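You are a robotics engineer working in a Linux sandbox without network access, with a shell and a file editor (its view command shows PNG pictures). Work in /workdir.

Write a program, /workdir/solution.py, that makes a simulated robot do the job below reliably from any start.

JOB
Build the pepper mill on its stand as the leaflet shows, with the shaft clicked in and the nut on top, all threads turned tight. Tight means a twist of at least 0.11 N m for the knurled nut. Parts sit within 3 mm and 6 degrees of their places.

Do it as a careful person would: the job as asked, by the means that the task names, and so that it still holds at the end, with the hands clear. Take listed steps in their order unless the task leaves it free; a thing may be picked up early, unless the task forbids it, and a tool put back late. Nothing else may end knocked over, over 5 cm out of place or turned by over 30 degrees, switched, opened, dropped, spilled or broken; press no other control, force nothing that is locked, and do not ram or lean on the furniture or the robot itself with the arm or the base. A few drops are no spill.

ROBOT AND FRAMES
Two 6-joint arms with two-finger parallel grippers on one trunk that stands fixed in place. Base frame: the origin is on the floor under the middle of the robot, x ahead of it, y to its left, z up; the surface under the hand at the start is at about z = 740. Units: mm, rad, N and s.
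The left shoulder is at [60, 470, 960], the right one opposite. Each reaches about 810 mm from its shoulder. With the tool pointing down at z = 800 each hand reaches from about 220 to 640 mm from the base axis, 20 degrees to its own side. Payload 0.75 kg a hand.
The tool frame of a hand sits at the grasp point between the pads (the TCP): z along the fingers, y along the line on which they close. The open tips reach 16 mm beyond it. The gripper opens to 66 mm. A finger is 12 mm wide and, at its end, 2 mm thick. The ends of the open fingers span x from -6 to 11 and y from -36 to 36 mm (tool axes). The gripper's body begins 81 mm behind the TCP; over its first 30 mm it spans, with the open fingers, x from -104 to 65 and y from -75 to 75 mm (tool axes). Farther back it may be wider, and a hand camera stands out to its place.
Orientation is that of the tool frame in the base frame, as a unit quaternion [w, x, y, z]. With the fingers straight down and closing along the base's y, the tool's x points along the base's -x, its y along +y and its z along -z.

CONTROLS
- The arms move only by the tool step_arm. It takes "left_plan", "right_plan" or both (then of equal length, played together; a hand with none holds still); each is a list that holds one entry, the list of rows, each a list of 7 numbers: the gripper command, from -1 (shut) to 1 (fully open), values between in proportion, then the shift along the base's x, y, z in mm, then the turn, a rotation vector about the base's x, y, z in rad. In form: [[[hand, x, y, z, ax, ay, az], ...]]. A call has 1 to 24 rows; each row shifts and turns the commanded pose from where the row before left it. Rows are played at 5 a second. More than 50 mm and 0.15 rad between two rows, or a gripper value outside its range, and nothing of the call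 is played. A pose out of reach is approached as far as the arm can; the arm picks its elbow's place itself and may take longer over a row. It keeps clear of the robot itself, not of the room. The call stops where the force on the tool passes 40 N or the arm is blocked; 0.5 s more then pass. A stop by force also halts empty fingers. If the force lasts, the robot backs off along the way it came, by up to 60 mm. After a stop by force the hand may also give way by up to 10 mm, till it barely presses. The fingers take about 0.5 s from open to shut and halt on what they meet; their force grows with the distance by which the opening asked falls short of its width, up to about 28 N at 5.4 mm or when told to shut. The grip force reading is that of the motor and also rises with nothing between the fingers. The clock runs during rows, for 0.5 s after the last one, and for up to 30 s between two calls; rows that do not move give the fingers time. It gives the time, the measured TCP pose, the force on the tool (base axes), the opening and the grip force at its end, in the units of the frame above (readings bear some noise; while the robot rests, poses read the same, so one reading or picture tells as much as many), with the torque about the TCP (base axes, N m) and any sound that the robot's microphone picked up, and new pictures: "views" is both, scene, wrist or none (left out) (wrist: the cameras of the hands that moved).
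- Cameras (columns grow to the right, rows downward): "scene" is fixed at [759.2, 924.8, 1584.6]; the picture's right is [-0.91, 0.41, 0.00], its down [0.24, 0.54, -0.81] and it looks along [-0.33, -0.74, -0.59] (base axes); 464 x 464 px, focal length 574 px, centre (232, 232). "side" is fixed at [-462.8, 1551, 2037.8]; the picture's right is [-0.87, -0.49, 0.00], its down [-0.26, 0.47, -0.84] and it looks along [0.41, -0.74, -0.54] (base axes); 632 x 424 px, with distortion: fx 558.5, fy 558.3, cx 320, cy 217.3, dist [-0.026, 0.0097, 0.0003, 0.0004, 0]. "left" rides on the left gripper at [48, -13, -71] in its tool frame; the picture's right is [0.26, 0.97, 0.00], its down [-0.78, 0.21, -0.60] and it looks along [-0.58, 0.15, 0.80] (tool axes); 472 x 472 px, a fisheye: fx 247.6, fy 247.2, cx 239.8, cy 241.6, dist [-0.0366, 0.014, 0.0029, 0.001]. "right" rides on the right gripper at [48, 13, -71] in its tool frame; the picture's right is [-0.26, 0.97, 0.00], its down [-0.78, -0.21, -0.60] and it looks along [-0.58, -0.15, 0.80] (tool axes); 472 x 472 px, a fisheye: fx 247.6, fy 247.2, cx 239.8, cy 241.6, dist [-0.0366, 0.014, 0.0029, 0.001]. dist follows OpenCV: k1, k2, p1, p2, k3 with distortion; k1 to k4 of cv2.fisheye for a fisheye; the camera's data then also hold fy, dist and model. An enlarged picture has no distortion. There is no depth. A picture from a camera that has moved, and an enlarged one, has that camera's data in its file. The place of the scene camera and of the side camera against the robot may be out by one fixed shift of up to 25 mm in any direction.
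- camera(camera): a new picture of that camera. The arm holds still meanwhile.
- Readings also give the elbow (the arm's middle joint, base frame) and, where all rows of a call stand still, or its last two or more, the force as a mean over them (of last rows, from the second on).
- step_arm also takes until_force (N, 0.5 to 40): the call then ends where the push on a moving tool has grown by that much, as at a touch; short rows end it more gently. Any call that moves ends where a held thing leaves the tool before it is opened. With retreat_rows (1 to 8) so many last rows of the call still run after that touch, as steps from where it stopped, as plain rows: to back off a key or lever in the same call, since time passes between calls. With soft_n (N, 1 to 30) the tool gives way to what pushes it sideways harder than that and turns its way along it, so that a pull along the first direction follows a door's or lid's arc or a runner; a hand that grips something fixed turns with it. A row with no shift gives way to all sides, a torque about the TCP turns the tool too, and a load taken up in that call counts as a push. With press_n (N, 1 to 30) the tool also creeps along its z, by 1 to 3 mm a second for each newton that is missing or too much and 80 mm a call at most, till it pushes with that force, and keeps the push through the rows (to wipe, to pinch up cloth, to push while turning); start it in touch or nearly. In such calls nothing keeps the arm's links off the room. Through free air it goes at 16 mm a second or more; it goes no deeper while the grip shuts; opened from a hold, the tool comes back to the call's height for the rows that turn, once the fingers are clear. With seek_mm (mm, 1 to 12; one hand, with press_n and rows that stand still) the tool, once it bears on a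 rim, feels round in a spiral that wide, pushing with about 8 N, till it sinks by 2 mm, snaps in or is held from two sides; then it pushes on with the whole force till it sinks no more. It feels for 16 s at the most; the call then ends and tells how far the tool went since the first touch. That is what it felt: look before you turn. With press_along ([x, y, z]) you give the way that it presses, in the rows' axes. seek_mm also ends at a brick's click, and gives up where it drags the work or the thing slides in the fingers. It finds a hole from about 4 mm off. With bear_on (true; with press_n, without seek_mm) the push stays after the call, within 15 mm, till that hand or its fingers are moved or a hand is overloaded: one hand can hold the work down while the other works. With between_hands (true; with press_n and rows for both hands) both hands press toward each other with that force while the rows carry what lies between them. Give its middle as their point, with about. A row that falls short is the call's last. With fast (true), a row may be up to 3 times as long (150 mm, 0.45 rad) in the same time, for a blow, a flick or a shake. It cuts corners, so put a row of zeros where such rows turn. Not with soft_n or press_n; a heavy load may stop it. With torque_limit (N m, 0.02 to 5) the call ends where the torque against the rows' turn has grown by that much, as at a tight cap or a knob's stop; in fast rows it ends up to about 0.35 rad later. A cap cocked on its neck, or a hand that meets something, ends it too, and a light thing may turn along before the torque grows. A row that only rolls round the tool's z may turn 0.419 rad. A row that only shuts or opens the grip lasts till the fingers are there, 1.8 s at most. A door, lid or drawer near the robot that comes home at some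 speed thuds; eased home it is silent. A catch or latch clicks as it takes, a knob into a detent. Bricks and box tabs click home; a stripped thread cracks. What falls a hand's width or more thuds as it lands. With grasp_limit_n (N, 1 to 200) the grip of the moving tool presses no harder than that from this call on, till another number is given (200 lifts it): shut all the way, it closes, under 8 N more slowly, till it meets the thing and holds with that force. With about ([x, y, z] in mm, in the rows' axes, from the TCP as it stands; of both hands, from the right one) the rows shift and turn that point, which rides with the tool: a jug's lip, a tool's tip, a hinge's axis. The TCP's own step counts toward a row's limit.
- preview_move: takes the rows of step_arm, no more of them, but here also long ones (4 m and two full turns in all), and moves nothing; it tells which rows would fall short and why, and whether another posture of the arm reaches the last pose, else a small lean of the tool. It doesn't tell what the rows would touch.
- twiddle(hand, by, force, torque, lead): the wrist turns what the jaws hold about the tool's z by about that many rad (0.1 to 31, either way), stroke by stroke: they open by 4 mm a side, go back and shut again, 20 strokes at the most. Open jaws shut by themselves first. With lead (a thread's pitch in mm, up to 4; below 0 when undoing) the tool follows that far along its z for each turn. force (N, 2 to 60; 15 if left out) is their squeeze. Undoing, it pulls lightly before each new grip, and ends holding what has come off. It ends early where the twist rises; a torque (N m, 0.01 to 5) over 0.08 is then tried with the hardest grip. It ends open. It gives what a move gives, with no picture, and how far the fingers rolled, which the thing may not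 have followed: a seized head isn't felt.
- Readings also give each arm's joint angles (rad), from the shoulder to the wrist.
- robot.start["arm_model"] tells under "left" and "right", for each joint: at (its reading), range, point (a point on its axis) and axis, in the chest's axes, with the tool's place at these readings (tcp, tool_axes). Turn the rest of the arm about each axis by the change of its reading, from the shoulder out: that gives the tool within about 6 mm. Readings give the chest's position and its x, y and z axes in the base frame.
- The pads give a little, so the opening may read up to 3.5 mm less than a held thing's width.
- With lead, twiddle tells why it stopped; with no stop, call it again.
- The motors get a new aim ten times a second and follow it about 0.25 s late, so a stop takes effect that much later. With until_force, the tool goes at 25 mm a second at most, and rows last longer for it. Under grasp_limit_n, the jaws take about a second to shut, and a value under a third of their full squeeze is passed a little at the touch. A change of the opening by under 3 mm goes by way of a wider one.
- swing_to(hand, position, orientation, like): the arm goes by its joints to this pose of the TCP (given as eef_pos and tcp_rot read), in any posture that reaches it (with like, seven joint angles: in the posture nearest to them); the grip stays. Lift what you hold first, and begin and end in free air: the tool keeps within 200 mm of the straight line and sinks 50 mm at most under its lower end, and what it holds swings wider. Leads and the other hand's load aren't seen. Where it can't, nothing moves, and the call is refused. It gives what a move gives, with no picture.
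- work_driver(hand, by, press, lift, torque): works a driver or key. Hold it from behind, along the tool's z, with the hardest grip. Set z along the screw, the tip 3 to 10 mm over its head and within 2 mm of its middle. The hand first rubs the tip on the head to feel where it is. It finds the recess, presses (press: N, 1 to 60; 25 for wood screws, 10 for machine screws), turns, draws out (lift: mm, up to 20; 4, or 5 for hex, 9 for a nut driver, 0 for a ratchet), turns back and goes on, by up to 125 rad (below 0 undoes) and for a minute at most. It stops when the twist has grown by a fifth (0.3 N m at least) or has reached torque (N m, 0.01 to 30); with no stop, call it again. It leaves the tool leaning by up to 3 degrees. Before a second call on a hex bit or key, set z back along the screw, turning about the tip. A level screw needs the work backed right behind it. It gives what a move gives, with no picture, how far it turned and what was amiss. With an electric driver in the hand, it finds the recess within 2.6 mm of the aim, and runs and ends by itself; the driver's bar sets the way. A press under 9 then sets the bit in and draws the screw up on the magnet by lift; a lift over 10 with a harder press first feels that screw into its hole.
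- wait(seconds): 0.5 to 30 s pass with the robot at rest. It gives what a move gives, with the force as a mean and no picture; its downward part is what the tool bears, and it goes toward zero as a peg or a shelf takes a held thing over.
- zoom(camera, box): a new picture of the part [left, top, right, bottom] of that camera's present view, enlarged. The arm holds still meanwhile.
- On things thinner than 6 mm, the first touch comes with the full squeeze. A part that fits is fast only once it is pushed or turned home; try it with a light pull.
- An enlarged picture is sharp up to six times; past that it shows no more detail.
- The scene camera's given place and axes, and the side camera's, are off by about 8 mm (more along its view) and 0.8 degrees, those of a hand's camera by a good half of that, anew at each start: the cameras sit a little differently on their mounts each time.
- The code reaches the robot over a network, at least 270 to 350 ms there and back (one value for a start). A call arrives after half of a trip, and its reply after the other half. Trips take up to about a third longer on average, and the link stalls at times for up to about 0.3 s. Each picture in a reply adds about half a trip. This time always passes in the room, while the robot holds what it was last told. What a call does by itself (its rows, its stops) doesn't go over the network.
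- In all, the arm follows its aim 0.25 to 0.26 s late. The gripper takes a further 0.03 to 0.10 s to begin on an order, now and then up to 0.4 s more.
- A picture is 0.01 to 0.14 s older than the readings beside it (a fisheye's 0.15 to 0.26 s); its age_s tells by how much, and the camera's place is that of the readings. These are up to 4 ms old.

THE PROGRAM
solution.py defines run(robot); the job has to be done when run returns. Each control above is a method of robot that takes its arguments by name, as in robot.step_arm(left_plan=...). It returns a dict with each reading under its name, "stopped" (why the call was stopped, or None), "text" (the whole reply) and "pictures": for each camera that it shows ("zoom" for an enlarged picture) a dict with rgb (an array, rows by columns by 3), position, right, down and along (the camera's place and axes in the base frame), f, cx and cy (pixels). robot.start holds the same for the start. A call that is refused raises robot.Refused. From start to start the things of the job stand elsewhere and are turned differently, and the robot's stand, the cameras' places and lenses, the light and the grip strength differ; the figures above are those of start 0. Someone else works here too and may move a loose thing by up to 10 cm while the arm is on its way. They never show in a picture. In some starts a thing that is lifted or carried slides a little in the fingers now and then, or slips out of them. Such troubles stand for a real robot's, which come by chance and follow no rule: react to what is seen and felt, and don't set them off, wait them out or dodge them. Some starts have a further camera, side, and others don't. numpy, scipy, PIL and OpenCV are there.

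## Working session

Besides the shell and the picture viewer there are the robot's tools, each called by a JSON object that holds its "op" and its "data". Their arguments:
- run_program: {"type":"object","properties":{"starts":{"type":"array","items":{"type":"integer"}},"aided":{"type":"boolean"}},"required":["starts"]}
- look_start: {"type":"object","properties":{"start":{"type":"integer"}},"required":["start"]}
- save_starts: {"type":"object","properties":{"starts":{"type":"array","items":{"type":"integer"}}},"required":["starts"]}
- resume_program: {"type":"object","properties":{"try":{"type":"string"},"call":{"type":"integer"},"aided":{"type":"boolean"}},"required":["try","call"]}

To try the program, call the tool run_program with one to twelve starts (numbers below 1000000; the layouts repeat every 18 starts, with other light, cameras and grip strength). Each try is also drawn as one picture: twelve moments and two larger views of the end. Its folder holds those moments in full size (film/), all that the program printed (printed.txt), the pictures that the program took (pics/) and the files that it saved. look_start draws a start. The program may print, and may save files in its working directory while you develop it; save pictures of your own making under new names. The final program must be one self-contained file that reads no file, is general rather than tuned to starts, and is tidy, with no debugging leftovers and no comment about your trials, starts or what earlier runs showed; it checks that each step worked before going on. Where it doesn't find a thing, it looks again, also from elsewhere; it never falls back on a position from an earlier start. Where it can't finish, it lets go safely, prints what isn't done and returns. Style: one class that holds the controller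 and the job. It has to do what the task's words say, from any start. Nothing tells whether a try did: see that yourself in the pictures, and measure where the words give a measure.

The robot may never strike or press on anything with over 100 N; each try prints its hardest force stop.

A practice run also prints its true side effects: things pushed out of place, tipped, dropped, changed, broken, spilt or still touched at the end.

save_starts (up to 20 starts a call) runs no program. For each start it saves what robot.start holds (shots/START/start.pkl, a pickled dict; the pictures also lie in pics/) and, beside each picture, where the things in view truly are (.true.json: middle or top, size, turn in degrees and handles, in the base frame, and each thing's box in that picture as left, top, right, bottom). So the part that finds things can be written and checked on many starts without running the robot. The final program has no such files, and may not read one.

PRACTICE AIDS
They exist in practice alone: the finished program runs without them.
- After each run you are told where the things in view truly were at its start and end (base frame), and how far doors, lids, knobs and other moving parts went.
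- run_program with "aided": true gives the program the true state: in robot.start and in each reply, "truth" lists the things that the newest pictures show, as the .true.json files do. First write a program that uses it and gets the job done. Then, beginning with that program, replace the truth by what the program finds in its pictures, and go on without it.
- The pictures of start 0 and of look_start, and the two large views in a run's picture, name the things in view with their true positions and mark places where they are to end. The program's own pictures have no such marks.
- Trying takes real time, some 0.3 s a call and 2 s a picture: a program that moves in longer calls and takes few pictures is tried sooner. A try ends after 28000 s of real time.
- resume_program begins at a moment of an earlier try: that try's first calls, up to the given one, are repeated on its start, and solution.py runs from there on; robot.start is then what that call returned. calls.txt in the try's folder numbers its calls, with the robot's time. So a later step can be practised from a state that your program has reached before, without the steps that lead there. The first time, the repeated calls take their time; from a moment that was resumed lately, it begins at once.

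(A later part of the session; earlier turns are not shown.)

```bash
cd /workdir && cat src/c_shape.py src/d_parts.py
```

```text
# ------------------------------------------------------------------ shapes and their edges

GRAIN = 0.25
RING = np.linspace(0, 2 * np.pi, 64, endpoint=False)


def wedge(tip, root):
    """A finger's corners, from its pad outward. Each end is given as its z, its least and greatest x, its thickness."""
    return np.array([[x, y, z] for z, *xs, thick in (tip, root) for x in xs for y in (0, thick)])


FINGER = wedge((16.5, -6.5, 11.5, 3.5), (-62, -20, 29, 26))
FINGER_PLANES = np.unique(ConvexHull(wedge((16.3, -2.3, 9.6, 1.8), (-62, -19.5, 28, 32))).equations.round(4), axis=0)


def revolved(r, z, angle):
    return np.stack(np.broadcast_arrays(r * np.cos(angle), r * np.sin(angle), z), -1)


def square(width, z, depth=None):
    """The corners of a closed level rectangle round the axis."""
    x, y = width / 2, (depth or width) / 2
    return [(x, y, z), (-x, y, z), (-x, -y, z), (x, -y, z), (x, y, z)]


def solid(outline, wires=(), plain=(), clear=False):
    """A turned part from its half section (r, z; counter-clockwise), with straight edges (wires) added.

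    Sides of the section listed in plain hide what lies behind them but show no edge of their own.
    """
    outline = np.reshape(outline, (-1, 2)).astype(float)
    sides = np.roll(outline, -1, 0) - outline
    normals = unit(sides[:, ::-1] * [1, -1])
    sharp = (normals * np.roll(normals, 1, 0)).sum(1) < 0.82
    blended = unit(normals + np.roll(normals, 1, 0))
    skin = []
    for k, side in enumerate(sides):
        if k not in plain and max(outline[k, 0], outline[k, 0] + side[0]) > 0:
            ends = [normals[k] if sharp[n] else blended[n] for n in (k, (k + 1) % len(sides))]
            share = np.linspace(0, 1, int(np.linalg.norm(side) / np.clip(outline[:, 0].max() / 10, 0.6, 2)) + 2)[:, None]
            skin.append(np.hstack([outline[k] + share * side, unit(ends[0] * (1 - share) + ends[1] * share),
                                   k + 0 * share]))
    edges, tangents = [np.zeros((0, 3))], [np.zeros((0, 3))]
    for k, (r, z) in enumerate(outline):
        if sharp[k] and r > 0 and not {k, (k - 1) % len(sides)} & set(plain):
            around = RING[::1 if r > 9 else 2]
            edges.append(revolved(r, z, around))
            tangents.append(revolved(1, 0, around + np.pi / 2))
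    for wire in wires:
        for a, b in itertools.pairwise(np.array(wire, float)):
            count = int(np.clip(np.linalg.norm(b - a) / 1.2, 2, 40))
            edges.append(a + (b - a) * np.linspace(0.12, 0.88, count)[:, None])
            tangents.append(np.tile(unit(b - a), (count, 1)))
    radius, height = outline.max(0)
    section = np.zeros((int(height / GRAIN) + 6, int(radius / GRAIN) + 4), np.uint8)
    cv2.fillPoly(section, [np.round((outline / GRAIN + [0, 2]) * 16).astype(np.int32)], 1, shift=4)
    section = cv2.erode(section, np.ones((5, 5))).astype(bool) & (not clear)
    return SimpleNamespace(outline=outline, radius=radius, height=height, section=section, wired=len(wires) > 0,
                           skin=np.vstack(skin + [np.zeros((0, 5))]), edges=np.vstack(edges),
                           tangents=np.vstack(tangents))


def hidden_by(shape, frame, points, eye):
    """Which points the shape hides from the eye."""
    local, eye = apply(inverse(frame), points), apply(inverse(frame), eye)
    rays = unit(eye - local)
    top = (shape.height * (rays[:, 2] > 0) - local[:, 2]) / (rays[:, 2] + 1e-9)
    flat = (rays[:, :2] ** 2).sum(1) + 1e-9
    nearest = -(local[:, :2] * rays[:, :2]).sum(1) / flat
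    chord = np.sqrt(np.maximum(nearest ** 2 - ((local[:, :2] ** 2).sum(1) - shape.radius ** 2) / flat, 0))
    first = np.maximum.reduce([nearest - chord, top - shape.height / (np.abs(rays[:, 2]) + 1e-9), 0 * top + 0.6])
    last = np.maximum(np.minimum(nearest + chord, top), first)
    steps = first[:, None] + (last - first)[:, None] * np.linspace(0, 1, 28) ** 1.5
    x, y, z = (local[:, k, None] + rays[:, k, None] * steps for k in range(3))
    rows, columns = shape.section.shape
    return shape.section[np.clip(z / GRAIN + 2.5, 0, rows - 1).astype(int),
                         np.minimum(np.sqrt(x * x + y * y) / GRAIN + 0.5, columns - 1).astype(int)].any(1)


def behind_fingers(view, points):
    """Which points the fingers of the hand that took the view hide."""
    back = inverse(view["tool"])
    local, eye = apply(back, points), apply(back, view["frame"][:3, 3])
    hidden = np.zeros(local.shape[:-1], bool)
    for side in (1, -1):
        normals = FINGER_PLANES[:, :3] * [1, side, 1]
        levels = FINGER_PLANES[:, 3] - FINGER_PLANES[:, 1] * (view["opening"] / 2 + 0.5 + 0.8 * side)
        near, far = normals @ eye + levels, local @ normals.T + levels
        cut = near / (near - far + 1e-9)
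        hidden |= np.where(far < near, cut, 0).max(-1) < np.where(far >= near, cut, 1).min(-1).clip(max=1)
    return hidden


def in_picture(view, pixels, border=3):
    return ((pixels > border) & (pixels < np.array(view["rgb"].shape[1::-1]) - 1 - border)).all(-1)


def in_sight(view, points):
    """Which points the view shows, clear of the fingers and of what they hold."""
    flat = np.reshape(points, (-1, 3))
    clear = in_picture(view, project(view, flat)) & ~behind_fingers(view, flat)
    clear &= np.linalg.norm(flat - view["frame"][:3, 3], axis=1) > 45
    for shape, frame in view.get("blockers", ()):
        clear &= ~hidden_by(shape, frame, flat, view["frame"][:3, 3])
    return clear.reshape(np.shape(points)[:-1])


def free_pixels(view):
    """A mask of the pixels that show the room and not the hand."""
    rows, columns = view["rgb"].shape[:2]
    rays = bearings(view, np.dstack(np.meshgrid(np.arange(2, columns, 4), np.arange(2, rows, 4))))
    points = apply(view["frame"], rays * 300)
    free = ~behind_fingers(view, points) & (apply(inverse(view["tool"]), points)[..., 2] > 0) & (rays[..., 2] > 0.45)
    return cv2.resize(cv2.erode(free.astype(np.uint8), np.ones((7, 7))), (columns, rows),
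                      interpolation=cv2.INTER_NEAREST)


def contour(shape, eye):
    """Points where the shape's skin turns away from the eye, and their tangents, in its own frame."""
    r, z, out, up, side = shape.skin.T
    distance, bearing = np.hypot(eye[0], eye[1]) + 1e-6, np.arctan2(eye[1], eye[0])
    level = up * (eye[2] - z) - out * r
    cosine = -level / (out * distance + 1e-9)
    rows = np.flatnonzero(np.abs(cosine) < 1)
    facing = level[:, None] + out[:, None] * distance * np.cos(RING)
    k, n = np.nonzero((facing[:-1] * facing[1:] < 0) & (side[:-1] == side[1:])[:, None])
    share = (facing[k, n] / (facing[k, n] - facing[k + 1, n]))[:, None]
    spots = np.vstack([shape.skin[rows], shape.skin[rows], shape.skin[k] * (1 - share) + shape.skin[k + 1] * share])
    angles = bearing + np.r_[np.arccos(cosine[rows]), -np.arccos(cosine[rows]), RING[n]]
    points = revolved(spots[:, 0], spots[:, 1], angles)
    return points, unit(np.cross(revolved(spots[:, 2], spots[:, 3], angles), eye - points))


def visible_edges(shape, frame, view):
    """The edges that the view should show: points (base frame), their pixels and their normals there."""
    eye = view["frame"][:3, 3]
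    points, tangents = contour(shape, apply(inverse(frame), eye))
    points = apply(frame, np.vstack([points, shape.edges]))
    tangents = np.vstack([tangents, shape.tangents]) @ frame[:3, :3].T
    keep = in_sight(view, points) & (np.abs((unit(points - eye) * tangents).sum(1)) < 0.97)
    keep[keep] = ~hidden_by(shape, frame, points[keep], eye)
    points, pixels = points[keep], project(view, points[keep])
    along = unit(project(view, points + 0.05 * tangents[keep]) - pixels)
    return points, pixels, along[:, ::-1] * [1, -1]


# ------------------------------------------------------------------ fitting shapes to pictures


def redrawn(view, key, draw, factor=1.0):
    """The view with its picture changed by draw, and scaled by the factor."""
    if key not in view:
        view[key] = {k: v for k, v in view.items() if isinstance(k, str) and k not in ("slopes", "maps")}
        view[key].update({k: view[k] * factor for k in ("f", "fy", "cx", "cy") if k in view}, rgb=draw(view["rgb"]))
    return view[key]


def shrunk(view, point, size):
    """The view at about so many mm a pixel at this point."""
    factor = 2 ** (round(3 * np.log2(pixel_size(view, point) / size)) / 3)
    return view if factor > 0.75 else redrawn(view, ("shrunk", factor), lambda rgb: cv2.resize(
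        rgb, None, fx=factor, fy=factor, interpolation=cv2.INTER_AREA), factor)


def slopes_of(view):
    """The colour gradients of a view, in units of what counts as a faint edge."""
    if "slopes" not in view:
        tone = cv2.GaussianBlur(np.log(view["rgb"].astype(np.float32) + 30), (0, 0), 1.0)
        slopes = [cv2.Sobel(tone, -1, n, 1 - n) for n in (1, 0)]
        faint = 2.5 * np.median(np.sqrt(sum((s * s).sum(-1) for s in slopes))) + 0.03
        view["slopes"] = [s / np.float32(faint) for s in slopes]
    return view["slopes"]


def edge_strength(by_x, by_y, nx, ny):
    """How surely (0 to 1) the gradients belong to an edge with this normal."""
    power = ((by_x * nx + by_y * ny) ** 2).sum(-1) - 2 * ((by_y * nx - by_x * ny) ** 2).sum(-1)
    return np.maximum(power, 0)


def edge_pull(view, pixels, normals, reach):
    """For each edge point, how far along its normal (pixels) the picture's edge lies, and how surely."""
    steps = np.arange(-int(2.5 * reach) - 2, int(2.5 * reach) + 3)
    spots = pixels[:, None] + steps[:, None] * normals[:, None]
    power = edge_strength(*(sample(s, spots) for s in slopes_of(view)), *normals.T[:, :, None, None])
    before, here, after = (np.sqrt(power[:, k:power.shape[1] - 2 + k]) for k in range(3))
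    peak = (here > before) & (here >= after)
    offset = steps[1:-1] + peak * (after - before) / (4 * here - 2 * before - 2 * after + 1e-6)
    weight = peak * here ** 2 / (1 + here ** 2) * np.exp(-0.5 * (offset / reach) ** 2)
    sure = weight.max(1)
    weight = weight * np.sqrt(here)
    return (weight * offset).sum(1) / (weight.sum(1) + 1e-9), sure


def pixel_size(view, point):
    return np.linalg.norm(point - view["frame"][:3, 3], axis=-1) / view["f"]


def fit(shape, frame, views, prior=None, reaches=(1.6, 1.2, 0.9, 0.7, 0.5, 0.4, 0.3, 0.3), slack=0.002):
    """Moves the frame till the shape's edges lie on those of the views, whose aim may be out by slack (rad).

    The prior gives, for a frame, its misfits in units of their tolerance. The search reaches so many mm,
    round by round. Gives the frame and the share of its edges that the views bear out.
    """
    probes = np.diag([0.05, 0.05, 0.05, 0.002, 0.002, 0.002])
    stiffness = np.repeat([1 / (slack * view["f"]) ** 2 for view in views], 2)
    aims, shares = np.zeros(len(stiffness)), []
    for reach in reaches:
        normal, pull = np.diag(np.r_[0.01, 0.01, 0.01, 8, 8, 8, stiffness]), np.r_[np.zeros(6), -stiffness * aims]
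        moves = np.array([nudged(frame, probe) for probe in probes])
        shares = []
        for n, view in enumerate(views):
            points, pixels, normals = visible_edges(shape, frame, view)
            if len(points) < 12:
                continue
            size = pixel_size(view, points.mean(0))
            offset, sure = edge_pull(view, pixels + aims[2 * n:2 * n + 2], normals, max(reach / size, 0.9))
            slope = np.zeros((len(points), len(pull)))
            moved = project(view, apply(moves @ inverse(frame), points)) - pixels
            slope[:, :6] = (moved * normals).sum(-1).T / np.diag(probes)
            slope[:, 6 + 2 * n:8 + 2 * n] = normals
            weight = sure * min(1, 60 / len(points)) / (0.2 + (0.15 / size) ** 2)
            normal += slope.T @ (slope * weight[:, None])
            pull += 1.4 * slope.T @ (weight * offset)
            shares.append(sure)
        if prior is not None:
            misfit = np.atleast_1d(prior(frame))
            slope = (np.array([np.atleast_1d(prior(move)) for move in moves]) - misfit).T / np.diag(probes)
            normal[:6, :6] += slope.T @ slope
            pull[:6] -= slope.T @ misfit
        step = np.linalg.solve(normal, pull)
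        frame, aims = nudged(frame, step[:6]), aims + step[6:]
    return frame, float(np.concatenate(shares).mean()) if shares else 0.0


def edge_maps(view):
    """For eight directions of the normal, how near each pixel lies to such an edge."""
    if "maps" not in view:
        maps = []
        for angle in np.arange(8, dtype=np.float32) * np.float32(np.pi / 8):
            power = edge_strength(*slopes_of(view), np.cos(angle), np.sin(angle))
            strength = power / (0.6 + power)
            maps.append(strength - 0.8 * cv2.GaussianBlur(strength, (0, 0), 6))
        view["maps"] = np.array(maps)
    return view["maps"]


def sweep(shape, frame, views, shifts, doubt=30):
    """How well the views bear out the shape's edges at each of these shifts of the frame.

    So many edge points (doubt) are counted as missing, so that a pose that shows more edges wins.
    """
    total, count = np.zeros(len(shifts)), 0
    middle = apply(frame, [0, 0, shape.height / 2 if shape.height < 100 else 20])
    for view in views:
        _, pixels, normals = visible_edges(shape, frame, view)
        moved = np.rint(project(view, middle + shifts) - project(view, middle)).astype(np.int32)
        pixels, maps = np.rint(pixels).astype(np.int32), edge_maps(view)
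        layer = np.rint(np.arctan2(normals[:, 1], normals[:, 0]) * 8 / np.pi).astype(np.int32) % 8
        rows, columns = maps.shape[1:]
        start = np.unique((layer * rows + pixels[:, 1]) * columns + pixels[:, 0])
        if len(start):
            some = start[::len(start) // 110 + 1, None]
            total += maps.take(some + (moved[:, 1] * columns + moved[:, 0]), mode="clip").mean(0) * len(start)
            count += len(start)
    return total / (count + doubt)


# ------------------------------------------------------------------ the parts

TABLE = 740.0
BOARD = 10.0
SOCKET = [16.7, 5, 20.8, 5, 20.8, 0]
ROD = 5.2


def spigot(z):
    return [20.3, z, 20.3, z + 4, 19.3, z + 5, 16.7, z + 5]


SHAPES = {
    "stand": solid([0, 0, 89, 0, 89, 22, 0, 22], [square(15.2, 22), square(138.5, 22, 108.5)], (0, 1, 2), True),
    "shaft": solid([0, 0, 7, 0, 7, 12, 26, 12, 26, 16, 9, 16, 6.5, 30, 2.6, 30, 2.6, 205, 2.5, 205, 2.5, 219,
                    1.6, 220, 0, 220],
                   [[(x, y, z), (x, y, z + 35)] for x, y, _ in square(ROD, 0)[:4] for z in range(30, 205, 35)]
                   + [square(ROD, 205)], (1, 6, 7, 8)),
    "ring": solid([9.5, 0.9, 12, 0, 13.5, 0, 16, 0.9, 16, 13.1, 13.5, 14, 12, 14, 9.5, 13.1]),
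    "spring": solid([4.5, 0.7, 5.7, 0.7, 5.7, 21, 4.5, 21]),
    "foot": solid([16.7, 0, 27.8, 0, 28.2, 4, 28.2, 25, 27.4, 32, 25.7, 35, 23.7, 36] + spigot(36)),
    "band": solid(SOCKET + [26, 0, 27.3, 2.5, 27.8, 7, 27.3, 11, 25.8, 13.6] + spigot(14)),
    "waist": solid(SOCKET + [26.6, 0, 23.4, 10, 22.3, 22.5, 23.1, 35, 25.7, 45] + spigot(45)),
    "window": solid(SOCKET + [26.8, 0, 26.8, 24, 20.3, 24, 20.3, 29, 16.7, 29], clear=True),
    "shoulder": solid(SOCKET + [26.7, 0, 27.7, 5, 28.1, 10, 27.5, 18, 25.4, 26, 23.2, 29, 21.3, 30, 17.7, 30,
                                16.7, 29]),
    "bush": solid([4.1, 0, 15.6, 0, 15.6, 8, 19.5, 8, 19.5, 15.3, 18, 16, 4.1, 16]),
    "plate": solid([2.8, 0, 13, 0, 13, 3, 7, 3, 7, 11.6, 5.5, 12, 2.8, 12], [square(5.7, 12), square(5.7, 0)], (6,)),
    "head": solid([4, 5, 14, 5, 14, 0, 20, 0, 24.3, 4.5, 26.9, 12, 27.9, 19, 27.2, 27.5, 24.6, 34, 20.4, 40,
                   14, 44.3, 9, 46, 4, 46]),
    "nut": solid([2.7, 1.2, 3.8, 0, 7, 0, 7, 3.8, 10.8, 3.8, 10.8, 12.8, 10, 13.2, 9, 16.2, 4.6, 17.6, 0, 18,
                  0, 12, 2.7, 12]),
}
# The order of the leaflet, and how high each part sits on the shaft (the shaft: on the stand).
SEATS = {"shaft": 12, "ring": 16, "spring": 30, "foot": 16, "band": 52, "waist": 66, "window": 111,
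         "shoulder": 135, "bush": 157, "plate": 173, "head": 165, "nut": 211}
TIP = solid([0, 185, 2.6, 185, 2.6, 205, 2.5, 205, 2.5, 219, 1.6, 220, 0, 220],
            [[(x, y, 185), (x, y, 205)] for x, y, _ in square(ROD, 0)[:4]] + [square(ROD, 205)], (0, 1, 2))
# The shaft as it blocks the view.
SCREEN = solid([0, 10, 27, 10, 27, 18, 10, 18, 5.5, 34, 5.5, 222, 0, 222])
BOARD_EDGES = solid([0, 0, 175, 0, 175, BOARD, 0, BOARD], [square(300, BOARD, 180)], (0, 1, 2), True)
BLOCK_EDGES = solid([0, 0, 40, 0, 40, 12, 0, 12], [square(56, 12), square(15.2, 12)], (0, 1, 2), True)
# What stands on the works board: place, half width and height.
BOARD_FITTINGS = ((103, 43, 28, 12), (104, -42, 2, 12), (-94, -48, 3, 12))

# Brightness, redness and blueness of each part against the table, and the edge score of a good match.
LOOKS = {
    "stand": (-0.35, -0.2, 0.25, 0.5), "shaft": (-0.15, -0.15, 0.17, 0.33), "ring": (0.2, -0.1, 0.18, 0.5),
    "spring": (-0.2, -0.08, 0.12, 0.35), "foot": (-0.5, 0.05, 0.05, 0.3), "band": (0.25, -0.03, -0.03, 0.32),
    "waist": (-0.5, 0.4, -0.2, 0.3), "window": (0.3, -0.07, 0.07, 0.2), "shoulder": (-0.45, 0.18, 0.3, 0.38),
    "bush": (-0.75, -0.15, 0.2, 0.5), "plate": (-0.2, 0.1, -0.65, 0.47), "head": (-0.3, 0.4, -0.22, 0.48),
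    "nut": (-0.1, -0.1, 0.12, 0.4)}
DISTINCT = ("stand", "ring", "waist", "shoulder", "bush", "plate", "head")
COLOUR_SPREAD = np.array([0.35, 0.11, 0.12])
```

```bash
cd /workdir && cat src/e_find.py src/f_plan.py
```

```text
# ------------------------------------------------------------------ finding the parts


def middle_of(shape, frame):
    return apply(frame, [0, 0, min(shape.height / 2, 25)])


def lowest(shape, frame):
    """The height of the part's lowest point; of a long part, that of its heavy end."""
    r, z = shape.outline[shape.outline[:, 1] < 60].T
    return (frame[2, 3] + z * frame[2, 2] - r * np.hypot(*frame[2, :2])).min()


def resting_poses(name):
    """Lists of the ways in which a part may rest, its middle over the origin: the likely ones first."""
    shape = SHAPES[name]

    def ways(tilts, bearings, floors, yaws=(0,)):
        frames = []
        for tilt, bearing, floor, yaw in itertools.product(tilts, RING[::64 // bearings], floors, yaws):
            frame = spin(2, bearing) @ spin(1, np.radians(tilt)) @ spin(2, np.radians(yaw))
            frames.append(shift(*-middle_of(shape, frame)[:2], TABLE + floor - lowest(shape, frame)) @ frame)
        return frames

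    if name == "stand":
        return [ways([0], 1, [0], range(0, 180, 4))]
    standing = ways([0], 1, [0, BOARD])
    if name == "shaft":
        return [standing, ways([93, 100, 108], 64, [0]) + ways([95], 64, [BOARD]) + ways([25, 50], 32, [0])]
    if name == "spring":
        return [standing, ways([90], 32, [0, BOARD])]
    slopes = np.degrees(np.arcsin(np.minimum(BOARD / shape.radius * np.array([0.6, 0.9]), 0.7)))
    return [standing + ways(slopes, 8, [0]) + ways([180], 1, [0, BOARD]),
            ways([90], 16, [0, BOARD]) + ways(180 - slopes, 8, [0])]


def at_rest(shape, frame):
    """The misfit of a part against the table or the board under it."""
    low = lowest(shape, frame) - TABLE
    return (low - BOARD * (low > BOARD / 2)) / 2.5


def level_at(height):
    """The prior for a thing that lies flat at this height."""
    return lambda frame: np.r_[(frame[2, 3] - height) / 1.5, frame[:2, 2] / 0.002]


def near(expected, distance, angle):
    """The prior for a thing within so many mm and rad of the expected pose."""
    return lambda frame: gap(expected, frame) / np.r_[np.ones(3) * distance, np.ones(3) * angle]


def best_views(views, spot, count):
    """The views that show this spot most sharply."""
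    around = spot + revolved(25, 0, RING[::16])
    views = [view for view in views if in_sight(view, around).sum() >= 3]
    return sorted(views, key=lambda view: pixel_size(view, spot))[:count]


def locate(name, spot, views, frames, within, coarse=1.4):
    """The best fit of a part near the spot, starting from these poses. Gives its score and its frame."""
    shape = SHAPES[name]
    steps = np.arange(-within, within + 0.1, coarse)
    shifts = np.array([(x, y, 0) for x in steps for y in steps if np.hypot(x, y) <= within + 0.1])
    small = [shrunk(view, spot, coarse) for view in views]
    guesses = []
    for frame in frames:
        frame = shift(spot[0], spot[1]) @ frame
        scores = sweep(shape, frame, small, shifts)
        guesses.append((scores.max(), shift(*shifts[scores.argmax()]) @ frame))
    results = []
    for _, frame in sorted(guesses, key=lambda guess: -guess[0])[:3]:
        frame, _ = fit(shape, frame, views, lambda f: at_rest(shape, f), (1.8, 1.4, 1.0, 0.7, 0.5))
        results.append((sweep(shape, frame, views, np.zeros((1, 3)))[0], frame))
    return max(results, key=lambda result: result[0])


def evidence(shape, frame, views):
    """How much of the shape's edges the views show, each allowed a small error of its aim."""
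    total = 0.0
    for view in views:
        view = shrunk(view, frame[:3, 3], 0.25)
        steps = np.arange(-2, 3) * max(pixel_size(view, frame[:3, 3]), 0.25)
        nearby = np.array([(x, y, 0) for x in steps for y in steps]) @ view["frame"][:3, :3].T
        total += sweep(shape, frame, [view], nearby, 100).max()
    return total / len(views)


def best_turn(shape, frame, views, prior):
    """Finds how a part with a square hole or rod is turned about its axis."""
    frames = [frame @ spin(2, yaw) for yaw in np.radians(np.arange(-45, 45, 7.5))]
    frames.sort(key=lambda frame: -evidence(shape, frame, views))
    frames = [fit(shape, frame, views, prior, (0.7, 0.5, 0.4, 0.3, 0.3))[0] for frame in frames[:3]]
    return max(frames, key=lambda frame: evidence(shape, frame, views))


def ball(across, up, step):
    """Shifts on a grid, so far across and so far up and down."""
    steps = np.arange(-int(across / step), int(across / step) + 1) * step
    return np.array([(x, y, z) for x in steps for y in steps for z in np.linspace(-up, up, int(up / step * 1.3) + 1)
                     if np.hypot(x, y) <= across])


def search(shape, frames, views, shifts, size, prior, count):
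    """Sweeps each pose over the views at so many mm a pixel and fits the best: (evidence, pose), best first."""
    small = [shrunk(view, middle_of(shape, frames[0]), size) for view in views]
    finer = [shrunk(view, middle_of(shape, frames[0]), size / 2) for view in views]
    guesses = []
    for frame in frames:
        scores = sweep(shape, frame, small, shifts, 150)
        guesses.append((scores.max(), shift(*shifts[scores.argmax()]) @ frame))
    fits = [fit(shape, frame, finer, prior, np.array([2, 1.5, 1.1, 0.8, 0.6, 0.5]) * size)[0]
            for _, frame in sorted(guesses, key=lambda guess: -guess[0])[:count]]
    return sorted(((evidence(shape, frame, views), frame) for frame in fits), key=lambda result: -result[0])


def refit(shape, frames, views, prior, across, up, slack=0.0004):
    """The best fit near these poses, of which the first is the expected one: its evidence and its pose."""
    size = float(np.clip(shape.radius / 40, 0.25, 0.5))
    small = [shrunk(view, apply(frames[0], shape.outline[:, 1].max() * UP), size) for view in views]
    shifts, starts = ball(across, up, 1.6 * size), []
    for frame in frames:
        scores = sweep(shape, frame, small, shifts, 100)
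        for _ in range(4):
            best = scores.argmax()
            starts.append((scores[best], shift(*shifts[best]) @ frame))
            scores[np.linalg.norm((shifts - shifts[best]) * [1, 1, 0.5], axis=1) < 1.5] = -1
    starts = frames[:1] + [frame for _, frame in sorted(starts, key=lambda start: -start[0])[:4]]
    fits = [fit(shape, frame, views, prior, np.array([3, 2.4, 1.8, 1.3, 1, 0.8, 0.7]) * size, slack)[0] for frame in starts]
    results = [(evidence(shape, frame, views), frame) for frame in fits]
    return max(results, key=lambda result: result[0] - 0.003 * (prior(result[1]) ** 2).sum())


def tipped(shape, frame, angles):
    """The pose, and the same tipped to all sides about the part's middle."""
    middle = shift(z=min(shape.height / 2, 25))
    return [frame] + [frame @ middle @ pose(turn=revolved(np.radians(angle), 0, bearing)) @ inverse(middle)
                      for angle in angles for bearing in RING[::8]]


def measure(name, guess, views, within=14.0):
    """The pose of a resting part from close views; it lies within so many mm of the guess."""
    shape, spot = SHAPES[name], middle_of(SHAPES[name], guess)
    size = float(np.clip(shape.radius / 16, 0.6, 0.9))
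    frames = [guess] + [shift(*spot[:2]) @ frame for frame in sum(resting_poses(name), [])]

    def prior(frame):
        return at_rest(shape, frame)

    results, plain = [], views
    if name == "spring":
        views = [metal_in(view, spot) for view in views]
    for attitude in range(3):
        group = [frame for frame in frames if round(lean_of(frame) / 90) == attitude]
        if group:
            _, frame = search(shape, group, views, ball(within, 4, 1.4 * size), size, prior, 6)[0]
            score, frame = search(shape, tipped(shape, frame, (6, 12)), views, ball(4, 4, size), 0.8 * size, prior, 3)[0]
            results.append((score * (1 if lean_of(frame) < 60 else 0.85), frame))
    frame = max(results, key=lambda result: result[0])[1]
    square_lean = 90 * round(lean_of(frame) / 90)
    squarely = abs(lean_of(frame) - square_lean) < (20 if name == "spring" else 2 if name == "shaft" else 5)

    def final_prior(f):
        return np.r_[prior(f), squarely * (f[2:3, 2] if square_lean == 90 else f[:2, 2]) / 0.004]

    frame, _ = fit(shape, frame, views if square_lean == 90 else plain, final_prior, (0.8, 0.6, 0.5, 0.4, 0.3, 0.3))
    return best_turn(shape, frame, views, final_prior) if name in KEYED else frame


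def tones(view, pixels):
    """Brightness, redness and blueness of pixels, against those of the table."""
    tone = np.log(sample(view["rgb"], pixels) + 8.0) - view["wood"]
    return np.stack([tone[..., 1], tone[..., 0] - tone[..., 1], tone[..., 2] - tone[..., 1]], -1)


def metal_in(view, point):
    """The view as a mask of grey metal, with the gaps between a coil's turns filled in."""
    def draw(rgb):
        tone = tones(view, np.dstack(np.indices(rgb.shape[:2])[::-1]))
        grey = np.clip((tone[..., 2] - tone[..., 1] - 0.08) / 0.2, 0, 1) * np.clip(2 * tone[..., 0] + 1.8, 0, 1)
        size = 2 * round(1.3 / pixel_size(view, point)) + 1
        grey = cv2.morphologyEx(grey, cv2.MORPH_CLOSE, cv2.getStructuringElement(cv2.MORPH_ELLIPSE, (size, size)))
        return np.dstack([80 + 50 * grey] * 3).astype(np.uint8)

    return redrawn(view, ("metal",), draw)


def colour_of(shape, frame, views):
    """The part's usual tones in the views."""
    r, z = shape.skin[:, :2].T if len(shape.skin) else (np.array([20.0, 35.0, 50.0]), np.full(3, shape.height))
    points = apply(frame, revolved(r[:, None], z[:, None], RING[::4]).reshape(-1, 3))
    found = [np.zeros((0, 3))]
    for view in views:
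        seen = in_sight(view, points) & ~hidden_by(shape, frame, points, view["frame"][:3, 3])
        if seen.any():
            found.append(tones(view, project(view, points[seen])[None])[0])
    return np.median(np.vstack(found), axis=0) if len(found) > 1 else np.full(3, 9.0)


def table_tone(view, tint=None):
    """The logarithm of the table's colour in this view; the tint is that of the camera's other views."""
    spots = np.dstack(np.meshgrid(np.arange(300, 700, 6), np.arange(-700, 700, 6), TABLE)).reshape(-1, 3)
    pixels = project(view, spots[in_sight(view, spots)])
    if len(pixels) < 200:
        pixels = np.argwhere(free_pixels(view))[::20, ::-1]
    tone = np.log(sample(view["rgb"], pixels[None, :30000])[0] + 8.0)
    chroma = tone - tone[:, 1:2]
    tint = np.median(chroma, axis=0) if tint is None else tint
    woody = np.argsort(np.abs(chroma - tint).sum(1))[:len(tone) // 4 + 1]
    return tint + np.median(tone[woody, 1])


def colour_miss(name, tone):
    return (((tone - LOOKS[name][:3]) / COLOUR_SPREAD) ** 2).sum(-1)


def match(name, frame, views):
    """How much the views show this part in this pose: about 1 where it is, 0 where it is not."""
    shape = SHAPES[name]
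    nearby = np.array([(x, y, 0) for x in (-0.8, 0, 0.8) for y in (-0.8, 0, 0.8)])
    edges = np.mean([sweep(shape, frame, [view], nearby).max() for view in views[:1] + views])
    return edges / LOOKS[name][3] - 0.06 * colour_miss(name, colour_of(shape, frame, views))


# ------------------------------------------------------------------ the map of the table

CELL = 2.0
CELLS = np.dstack(np.meshgrid(np.arange(170, 800, CELL), np.arange(-800, 800, CELL), TABLE + 5,
                              indexing="ij"))


def cell_of(points):
    cell = np.rint((np.asarray(points)[..., :2] - CELLS[0, 0, :2]) / CELL).astype(int)
    return np.clip(cell[..., 0], 0, CELLS.shape[0] - 1), np.clip(cell[..., 1], 0, CELLS.shape[1] - 1)


def disc(radius):
    size = 2 * int(round(radius / CELL)) + 1
    return cv2.getStructuringElement(cv2.MORPH_ELLIPSE, (size, size))


def on_map(view, image):
    """An image of the view's size laid on the table; NaN where the view shows none of it."""
    pixels = project(view, CELLS)
    laid = sample(image.astype(np.float32), pixels)
    laid[~(in_picture(view, pixels) & (sample(free_pixels(view), pixels) > 0))] = np.nan
    return laid


def table_tones(views):
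    """The tones of each cell of the table, as most of the views show them."""
    layers = np.sort([on_map(view, tones(view, np.dstack(np.indices(view["rgb"].shape[:2])[::-1])))
                      for view in views], axis=0)
    middle = np.maximum(np.isfinite(layers).sum(0, keepdims=True) - 1, 0) // 2
    return np.nan_to_num(np.take_along_axis(layers, middle, 0)[0], nan=3.0)


def box(frame, half_x, half_y, radius, height):
    """An obstacle: an upright prism on a rectangle that is rounded out by the radius."""
    corners = apply(frame, list(itertools.product(*[(-size, size) for size in (half_x + radius, half_y + radius)],
                                                  (0, height))))
    return SimpleNamespace(back=inverse(frame), half=(half_x, half_y), radius=radius, height=height,
                           low=corners.min(0), high=corners.max(0))


def distance_to(obstacle, points):
    local = apply(obstacle.back, points)
    x, y = (np.abs(local[..., k]) - obstacle.half[k] for k in range(2))
    beside = np.hypot(np.maximum(x, 0), np.maximum(y, 0)) + np.minimum(np.maximum(x, y), 0) - obstacle.radius
    return np.maximum(beside, np.abs(local[..., 2] - obstacle.height / 2) - obstacle.height / 2)


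def find_boards(tone, views):
    """The frames of the two boards, which are paler and yellower than the table."""
    pale = 4 * (-tone[..., 1] - tone[..., 2]) + tone[..., 0]
    woody = (np.abs(tone[..., 1:]).max(-1) < 0.25) & (tone[..., 0] > -0.4)
    pale = np.where(woody, np.clip(pale, -0.3, 1.0), 0).astype(np.float32)
    x, y = np.indices((201, 201)) * CELL - 100 * CELL
    yaws, scores, boards = np.radians(np.arange(0, 180, 2)), [], []
    for yaw in yaws:
        out = np.maximum(np.abs(x * np.cos(yaw) + y * np.sin(yaw)) - 150,
                         np.abs(y * np.cos(yaw) - x * np.sin(yaw)) - 90)
        kernel = np.where(np.abs(out) < 14, -np.sign(out), 0).astype(np.float32)
        scores.append(cv2.filter2D(pale, -1, kernel, borderType=cv2.BORDER_CONSTANT))
    scores = np.array(scores)
    for _ in range(2):
        k, i, j = np.unravel_index(scores.argmax(), scores.shape)
        scores[:, np.linalg.norm(CELLS - CELLS[i, j], axis=-1) < 200] = 0
        frame = shift(*CELLS[i, j, :2], TABLE) @ spin(2, yaws[k])
        boards.append(fit(BOARD_EDGES, frame, views, level_at(TABLE), (6, 5, 4, 3, 2, 1.5, 1))[0])
    return boards


def board_obstacles(boards, views):
    """Boxes for the boards and for the fittings of the one that shows the block."""
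    nearby = np.array([(x, y, 0) for x in range(-4, 5) for y in range(-4, 5)])

    def shows_block(top):
        block = top @ shift(*BOARD_FITTINGS[0][:2])
        return sweep(BLOCK_EDGES, block, best_views(views, block[:3, 3], 2), nearby).max()

    top = max((board @ shift(z=BOARD) @ spin(2, turn) for board in boards for turn in (0, np.pi)), key=shows_block)
    return ([box(board, 150, 90, 2, BOARD) for board in boards]
            + [box(top @ shift(x, y), half, half, 2, height) for x, y, half, height in BOARD_FITTINGS])


def table_map(views):
    """The table's cells, the boards, and the middles and heights of the large things on it."""
    tone = table_tones(views)
    wood = (np.abs(tone[..., 1:]).max(-1) < 0.14) & (tone[..., 0] > -0.7)
    broad = cv2.morphologyEx(wood.astype(np.uint8), cv2.MORPH_OPEN, disc(24))
    table = cv2.fillConvexPoly(np.zeros_like(broad), cv2.convexHull(cv2.findNonZero(broad)), 1)
    boards = board_obstacles(find_boards(tone, views), views)
    other = (~wood | (tone[..., 0] > 0.33)) & (cv2.erode(table, disc(6), borderValue=1) > 0)
    other = (other & (np.minimum(*(distance_to(board, CELLS) for board in boards[:2])) > 1)).astype(np.uint8)
    large = cv2.morphologyEx(cv2.morphologyEx(other, cv2.MORPH_CLOSE, disc(6)), cv2.MORPH_OPEN, disc(14))
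    count, labels, facts, _ = cv2.connectedComponentsWithStats(large)
    heights, middles = np.zeros(table.shape, np.float32), []
    for n in range(1, count):
        blob = labels == n
        if facts[n, cv2.CC_STAT_AREA] * CELL ** 2 > 6000:
            rise = 2.5 * CELL * ndimage.distance_transform_edt(blob) * blob[-12:].any()
            heights[blob] = np.minimum(45 + rise, 275)[blob]
            middles.append(CELLS[blob].mean(0))
    return SimpleNamespace(table=table > 0, boards=boards, heights=heights, middles=middles)


def ground_levels(ground, stand):
    """The height that the hand must stay above at each cell, apart from the parts and the boards."""
    heights = ground.heights * (distance_to(box(stand @ shift(z=-50), 70, 55, 25, 100), CELLS) > 0)
    table = cv2.dilate(ground.table.astype(np.uint8), disc(20))
    return np.where(table | (CELLS[..., 0] > 330), TABLE + cv2.dilate(heights, disc(14)), TABLE - 60)


def likely_spots(views, ground):
    """Places on the table that edges run round or crowd on, the clearest first."""
    clearness = np.zeros(CELLS.shape[:2], np.float32)
    for view in views:
        by_x, by_y = slopes_of(view)
        xx, xy, yy = [(a * b).sum(-1) * free_pixels(view) for a, b in ((by_x, by_x), (by_x, by_y), (by_y, by_y))]
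        size = (view["frame"][2, 3] - TABLE - 20) / view["f"]
        y, x = np.indices((2 * int(32 / size) + 1,) * 2, np.float32) - int(32 / size)
        radius, angle = np.hypot(x, y) * size, 2 * np.arctan2(y, x)

        def mean_over(field, inner, outer, wave=1.0):
            ring = (radius >= inner) & (radius < outer)
            return cv2.filter2D(field, -1, wave * ring / ring.sum(), borderType=cv2.BORDER_CONSTANT)

        strong, power = (xx + yy) / (4 + xx + yy), 0.25 + xx + yy
        responses = [mean_over(strong, 0, 8) - mean_over(strong, 14, 22)]
        for inner, outer, gain in ((3, 9, 0.8), (7, 20, 1.0), (15, 30, 1.4)):
            responses.append(gain * (mean_over((xx - yy) / power, inner, outer, np.cos(angle))
                                     + mean_over(2 * xy / power, inner, outer, np.sin(angle))))
        clearness = np.fmax(clearness, on_map(view, np.max(responses, axis=0)))
    clearness *= cv2.erode(ground.table.astype(np.uint8), disc(4)) & (ground.heights < 50)
    peaks = (clearness == cv2.dilate(clearness, disc(18))) & (clearness > 0.28)
    return CELLS[peaks][np.argsort(-clearness[peaks])][:45] + [0, 0, 10]


def sightings(name, spots, views, frames):
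    """Matches of a part at those of the spots that show enough of its colour."""
    found = []
    patch = np.dstack(np.meshgrid(np.arange(-24, 25, 1.5), np.arange(-24, 25, 1.5), 0))
    for spot in spots:
        near = best_views(views, spot, 3)
        if near:
            area = (colour_miss(name, tones(near[0], project(near[0], spot + patch))) < 4).sum() * 1.5 ** 2
            if area > min(0.6 * SHAPES[name].radius ** 2, 300):
                _, frame = locate(name, spot, near, frames, 22)
                found.append((match(name, frame, near), name, frame))
    return found


def covers(name, frame, spot, margin):
    """Whether the spot lies on this part, seen from above."""
    shape = SHAPES[name]
    reach = 52 if name == "stand" else shape.radius
    return np.linalg.norm((middle_of(shape, frame) - spot)[:2]) < reach + margin


def identify(names, spots, views, known):
    """Shares the spots out among the parts, the surest matches first. Gives each part's matches, best first."""
    taken, found = dict(known), []

    def vacant(spot, margin):
        return not any(covers(name, frame, spot, margin) for name, frame in taken.items())

    for group, stage, needed in ((DISTINCT, 0, 0.7), (DISTINCT, 1, 0.6), (names, 0, 0.8), (names, 1, 0.3)):
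        for name in names:
            if name in group and name not in taken and stage < len(resting_poses(name)):
                found += sightings(name, [s for s in spots if vacant(s, 3)], views, resting_poses(name)[stage])
        found.sort(key=lambda sighting: -sighting[0])
        for score, name, frame in found:
            if score > needed and name not in taken and vacant(middle_of(SHAPES[name], frame), 4):
                taken[name] = frame
    matches = {}
    for name in names:
        own = taken.pop(name, None)
        matches[name] = [(score, frame) for score, other, frame in found
                         if other == name and score > 0.3 and vacant(middle_of(SHAPES[name], frame), 4)]
        if own is not None:
            taken[name] = own
    return matches


# ------------------------------------------------------------------ grips and clearance

PAD_MIDDLE = np.array([2.5, 0.0, 6.0])
# Width where the pads take each part, the height of that place, and how far the tips may reach past it.
GRIPS = {"shaft": (ROD, 0, 0), "ring": (32, 9, 7), "spring": (12, 13, 11), "foot": (56.4, 22, 13),
         "band": (55.6, 7, 5), "waist": (48, 22, 14), "window": (53.6, 16, 12), "shoulder": (56.2, 10, 8),
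         "bush": (39, 14, 5), "plate": (13.8, 9, 5), "head": (56, 18, 12), "nut": (21.8, 9, 7)}
LEANS = (0, 12, 24, 34, 40, 42, 44, 46, 54, 62, 70, 80, 90, 100, 112, 124, 136, 146, 158, 170)
KEYED = ("shaft", "plate")
HOVER = 70.0


def opening_for(name):
    return min(2 * SHAPES[name].radius + 16, MAX_OPENING) if name != "shaft" else 30.0


def backed_off(name, tools, distance):
    """The hand on its way to a grip: above it, or behind it where the part is tall."""
    return tools @ shift(z=-distance) if name == "shaft" else shift(z=distance) @ tools


def hand_spheres(opening):
    """Rows of (x, y, z in the tool's frame, radius, doubt) that cover the hand."""
    share = np.array([0, 0.05, 0.11, 0.19, 0.3, 0.45, 0.6, 0.8, 1])[:, None, None]
    finger = FINGER[:4] * (1 - share) + FINGER[4:] * share + [0, opening / 2 + 1, 0]
    finger = np.vstack([finger.reshape(-1, 3), (finger[:, 1] + finger[:, 3]) / 2])
    rail = [(x, y, -95, 16) for x in (-12, 14) for y in np.linspace(-60, 60, 5)]
    lens = [(x, y, z, 0) for x, z in ((54, -66), (65, -81), (50, -96)) for y in np.linspace(-28, 28, 9)]
    housing = [(x, y, z, 0) for x, z in ((-104, -96), (-111, -117), (-84, -102), (-65, -109), (-72, -140))
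               for y in (-22, 0, 22)]
    wrist = [(0, 0, z, 42) for z in (-135, -165, -200)]
    return np.array([(x, side * y, z, 0, 1.5 - z / 33) for x, y, z in finger for side in (1, -1)]
                    + [(*sphere, 3.0) for sphere in rail + lens + housing + wrist])


def part_spheres(name, frame):
    """The same for a part at this pose in the tool's frame."""
    shape = SHAPES[name]
    r, z = shape.outline.T
    rims = revolved(r[r > 0.8 * shape.radius, None], z[r > 0.8 * shape.radius, None], RING[::8]).reshape(-1, 3)
    points = apply(frame, np.vstack([rims, revolved(0, np.linspace(0, shape.height, 12), 0)]))
    return np.hstack([points, np.tile([3.0, 2.0], (len(points), 1))])


def part_obstacles(name, frame):
    shape = SHAPES[name]
    if name == "stand":
        return [box(frame, 70, 55, 2, shape.height)]
    if name == "shaft":
        return [box(frame, 0, 0, 3.7, shape.height), box(frame, 0, 0, 11, 30), box(frame @ shift(z=12), 0, 0, 28, 4)]
    r, z = shape.outline.T
    return [box(frame, 0, 0, shape.radius + 2, z[r > 0.85 * shape.radius].max()),
            box(frame, 0, 0, 0.8 * shape.radius, shape.height)]


def from_body(points):
    """How far points lie from the robot's own deck, its mast and the feet of its arms."""
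    x, y, z = np.moveaxis(points, -1, 0)
    deck = np.hypot(np.maximum(x - 184, 0), np.maximum(z - 848, 0))
    feet = np.hypot(np.maximum(np.hypot(x - 60, np.abs(y) - 470) - 120, 0), np.maximum(z - 990, 0))
    return np.minimum(np.minimum(deck, feet), np.hypot(x + 50, y) - 100)


def grips_on(name):
    """The ways to hold a part, before turning about its axis: (cost, the tool's pose in the part's frame)."""
    _, height, bite = GRIPS[name]
    ways = []
    for lean in sorted({sign * lean for lean in LEANS for sign in (1, -1)}):
        along, across = np.cos(np.radians(lean)), abs(np.sin(np.radians(lean)))
        to_tip = min(10.5 / max(abs(along), 0.01), 9.5 / max(across, 0.01))
        if name == "shaft":
            places = [(z / 30 + abs(lean - 42) / 4, z) for z in range(47, 200, 14)] if 42 <= abs(lean) <= 100 else []
        else:
            places = [(6 * (1 - share), height + (to_tip - share * bite) * np.clip(1.5 * along, -1, 1))
                      for share in (1, 0.8, 0.6)]
        for cost, z in places:
            ways.append((cost + 2 * (lean < 0), shift(z=z) @ hand_turn(0, lean) @ shift(*-PAD_MIDDLE)))
    return ways


def posture_cost(q):
    """How awkward these joint angles are; infinite where the arm cannot take them."""
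    with np.errstate(invalid="ignore"):
        room = np.minimum(q - JOINT_LOW, JOINT_HIGH - q)
        cost = (np.exp((0.3 - room) / 0.1).sum(-1) * 0.3 + 3 * np.exp((0.55 - q[..., 2]) / 0.15)
                + 3 * np.exp((0.3 - np.abs(q[..., 4])) / 0.12) + 0.25 * q[..., 3] ** 2)
        return np.where(within_range(q) & (q[..., 2] > 0.42) & (np.abs(q[..., 4]) > 0.2), cost, np.inf)
```

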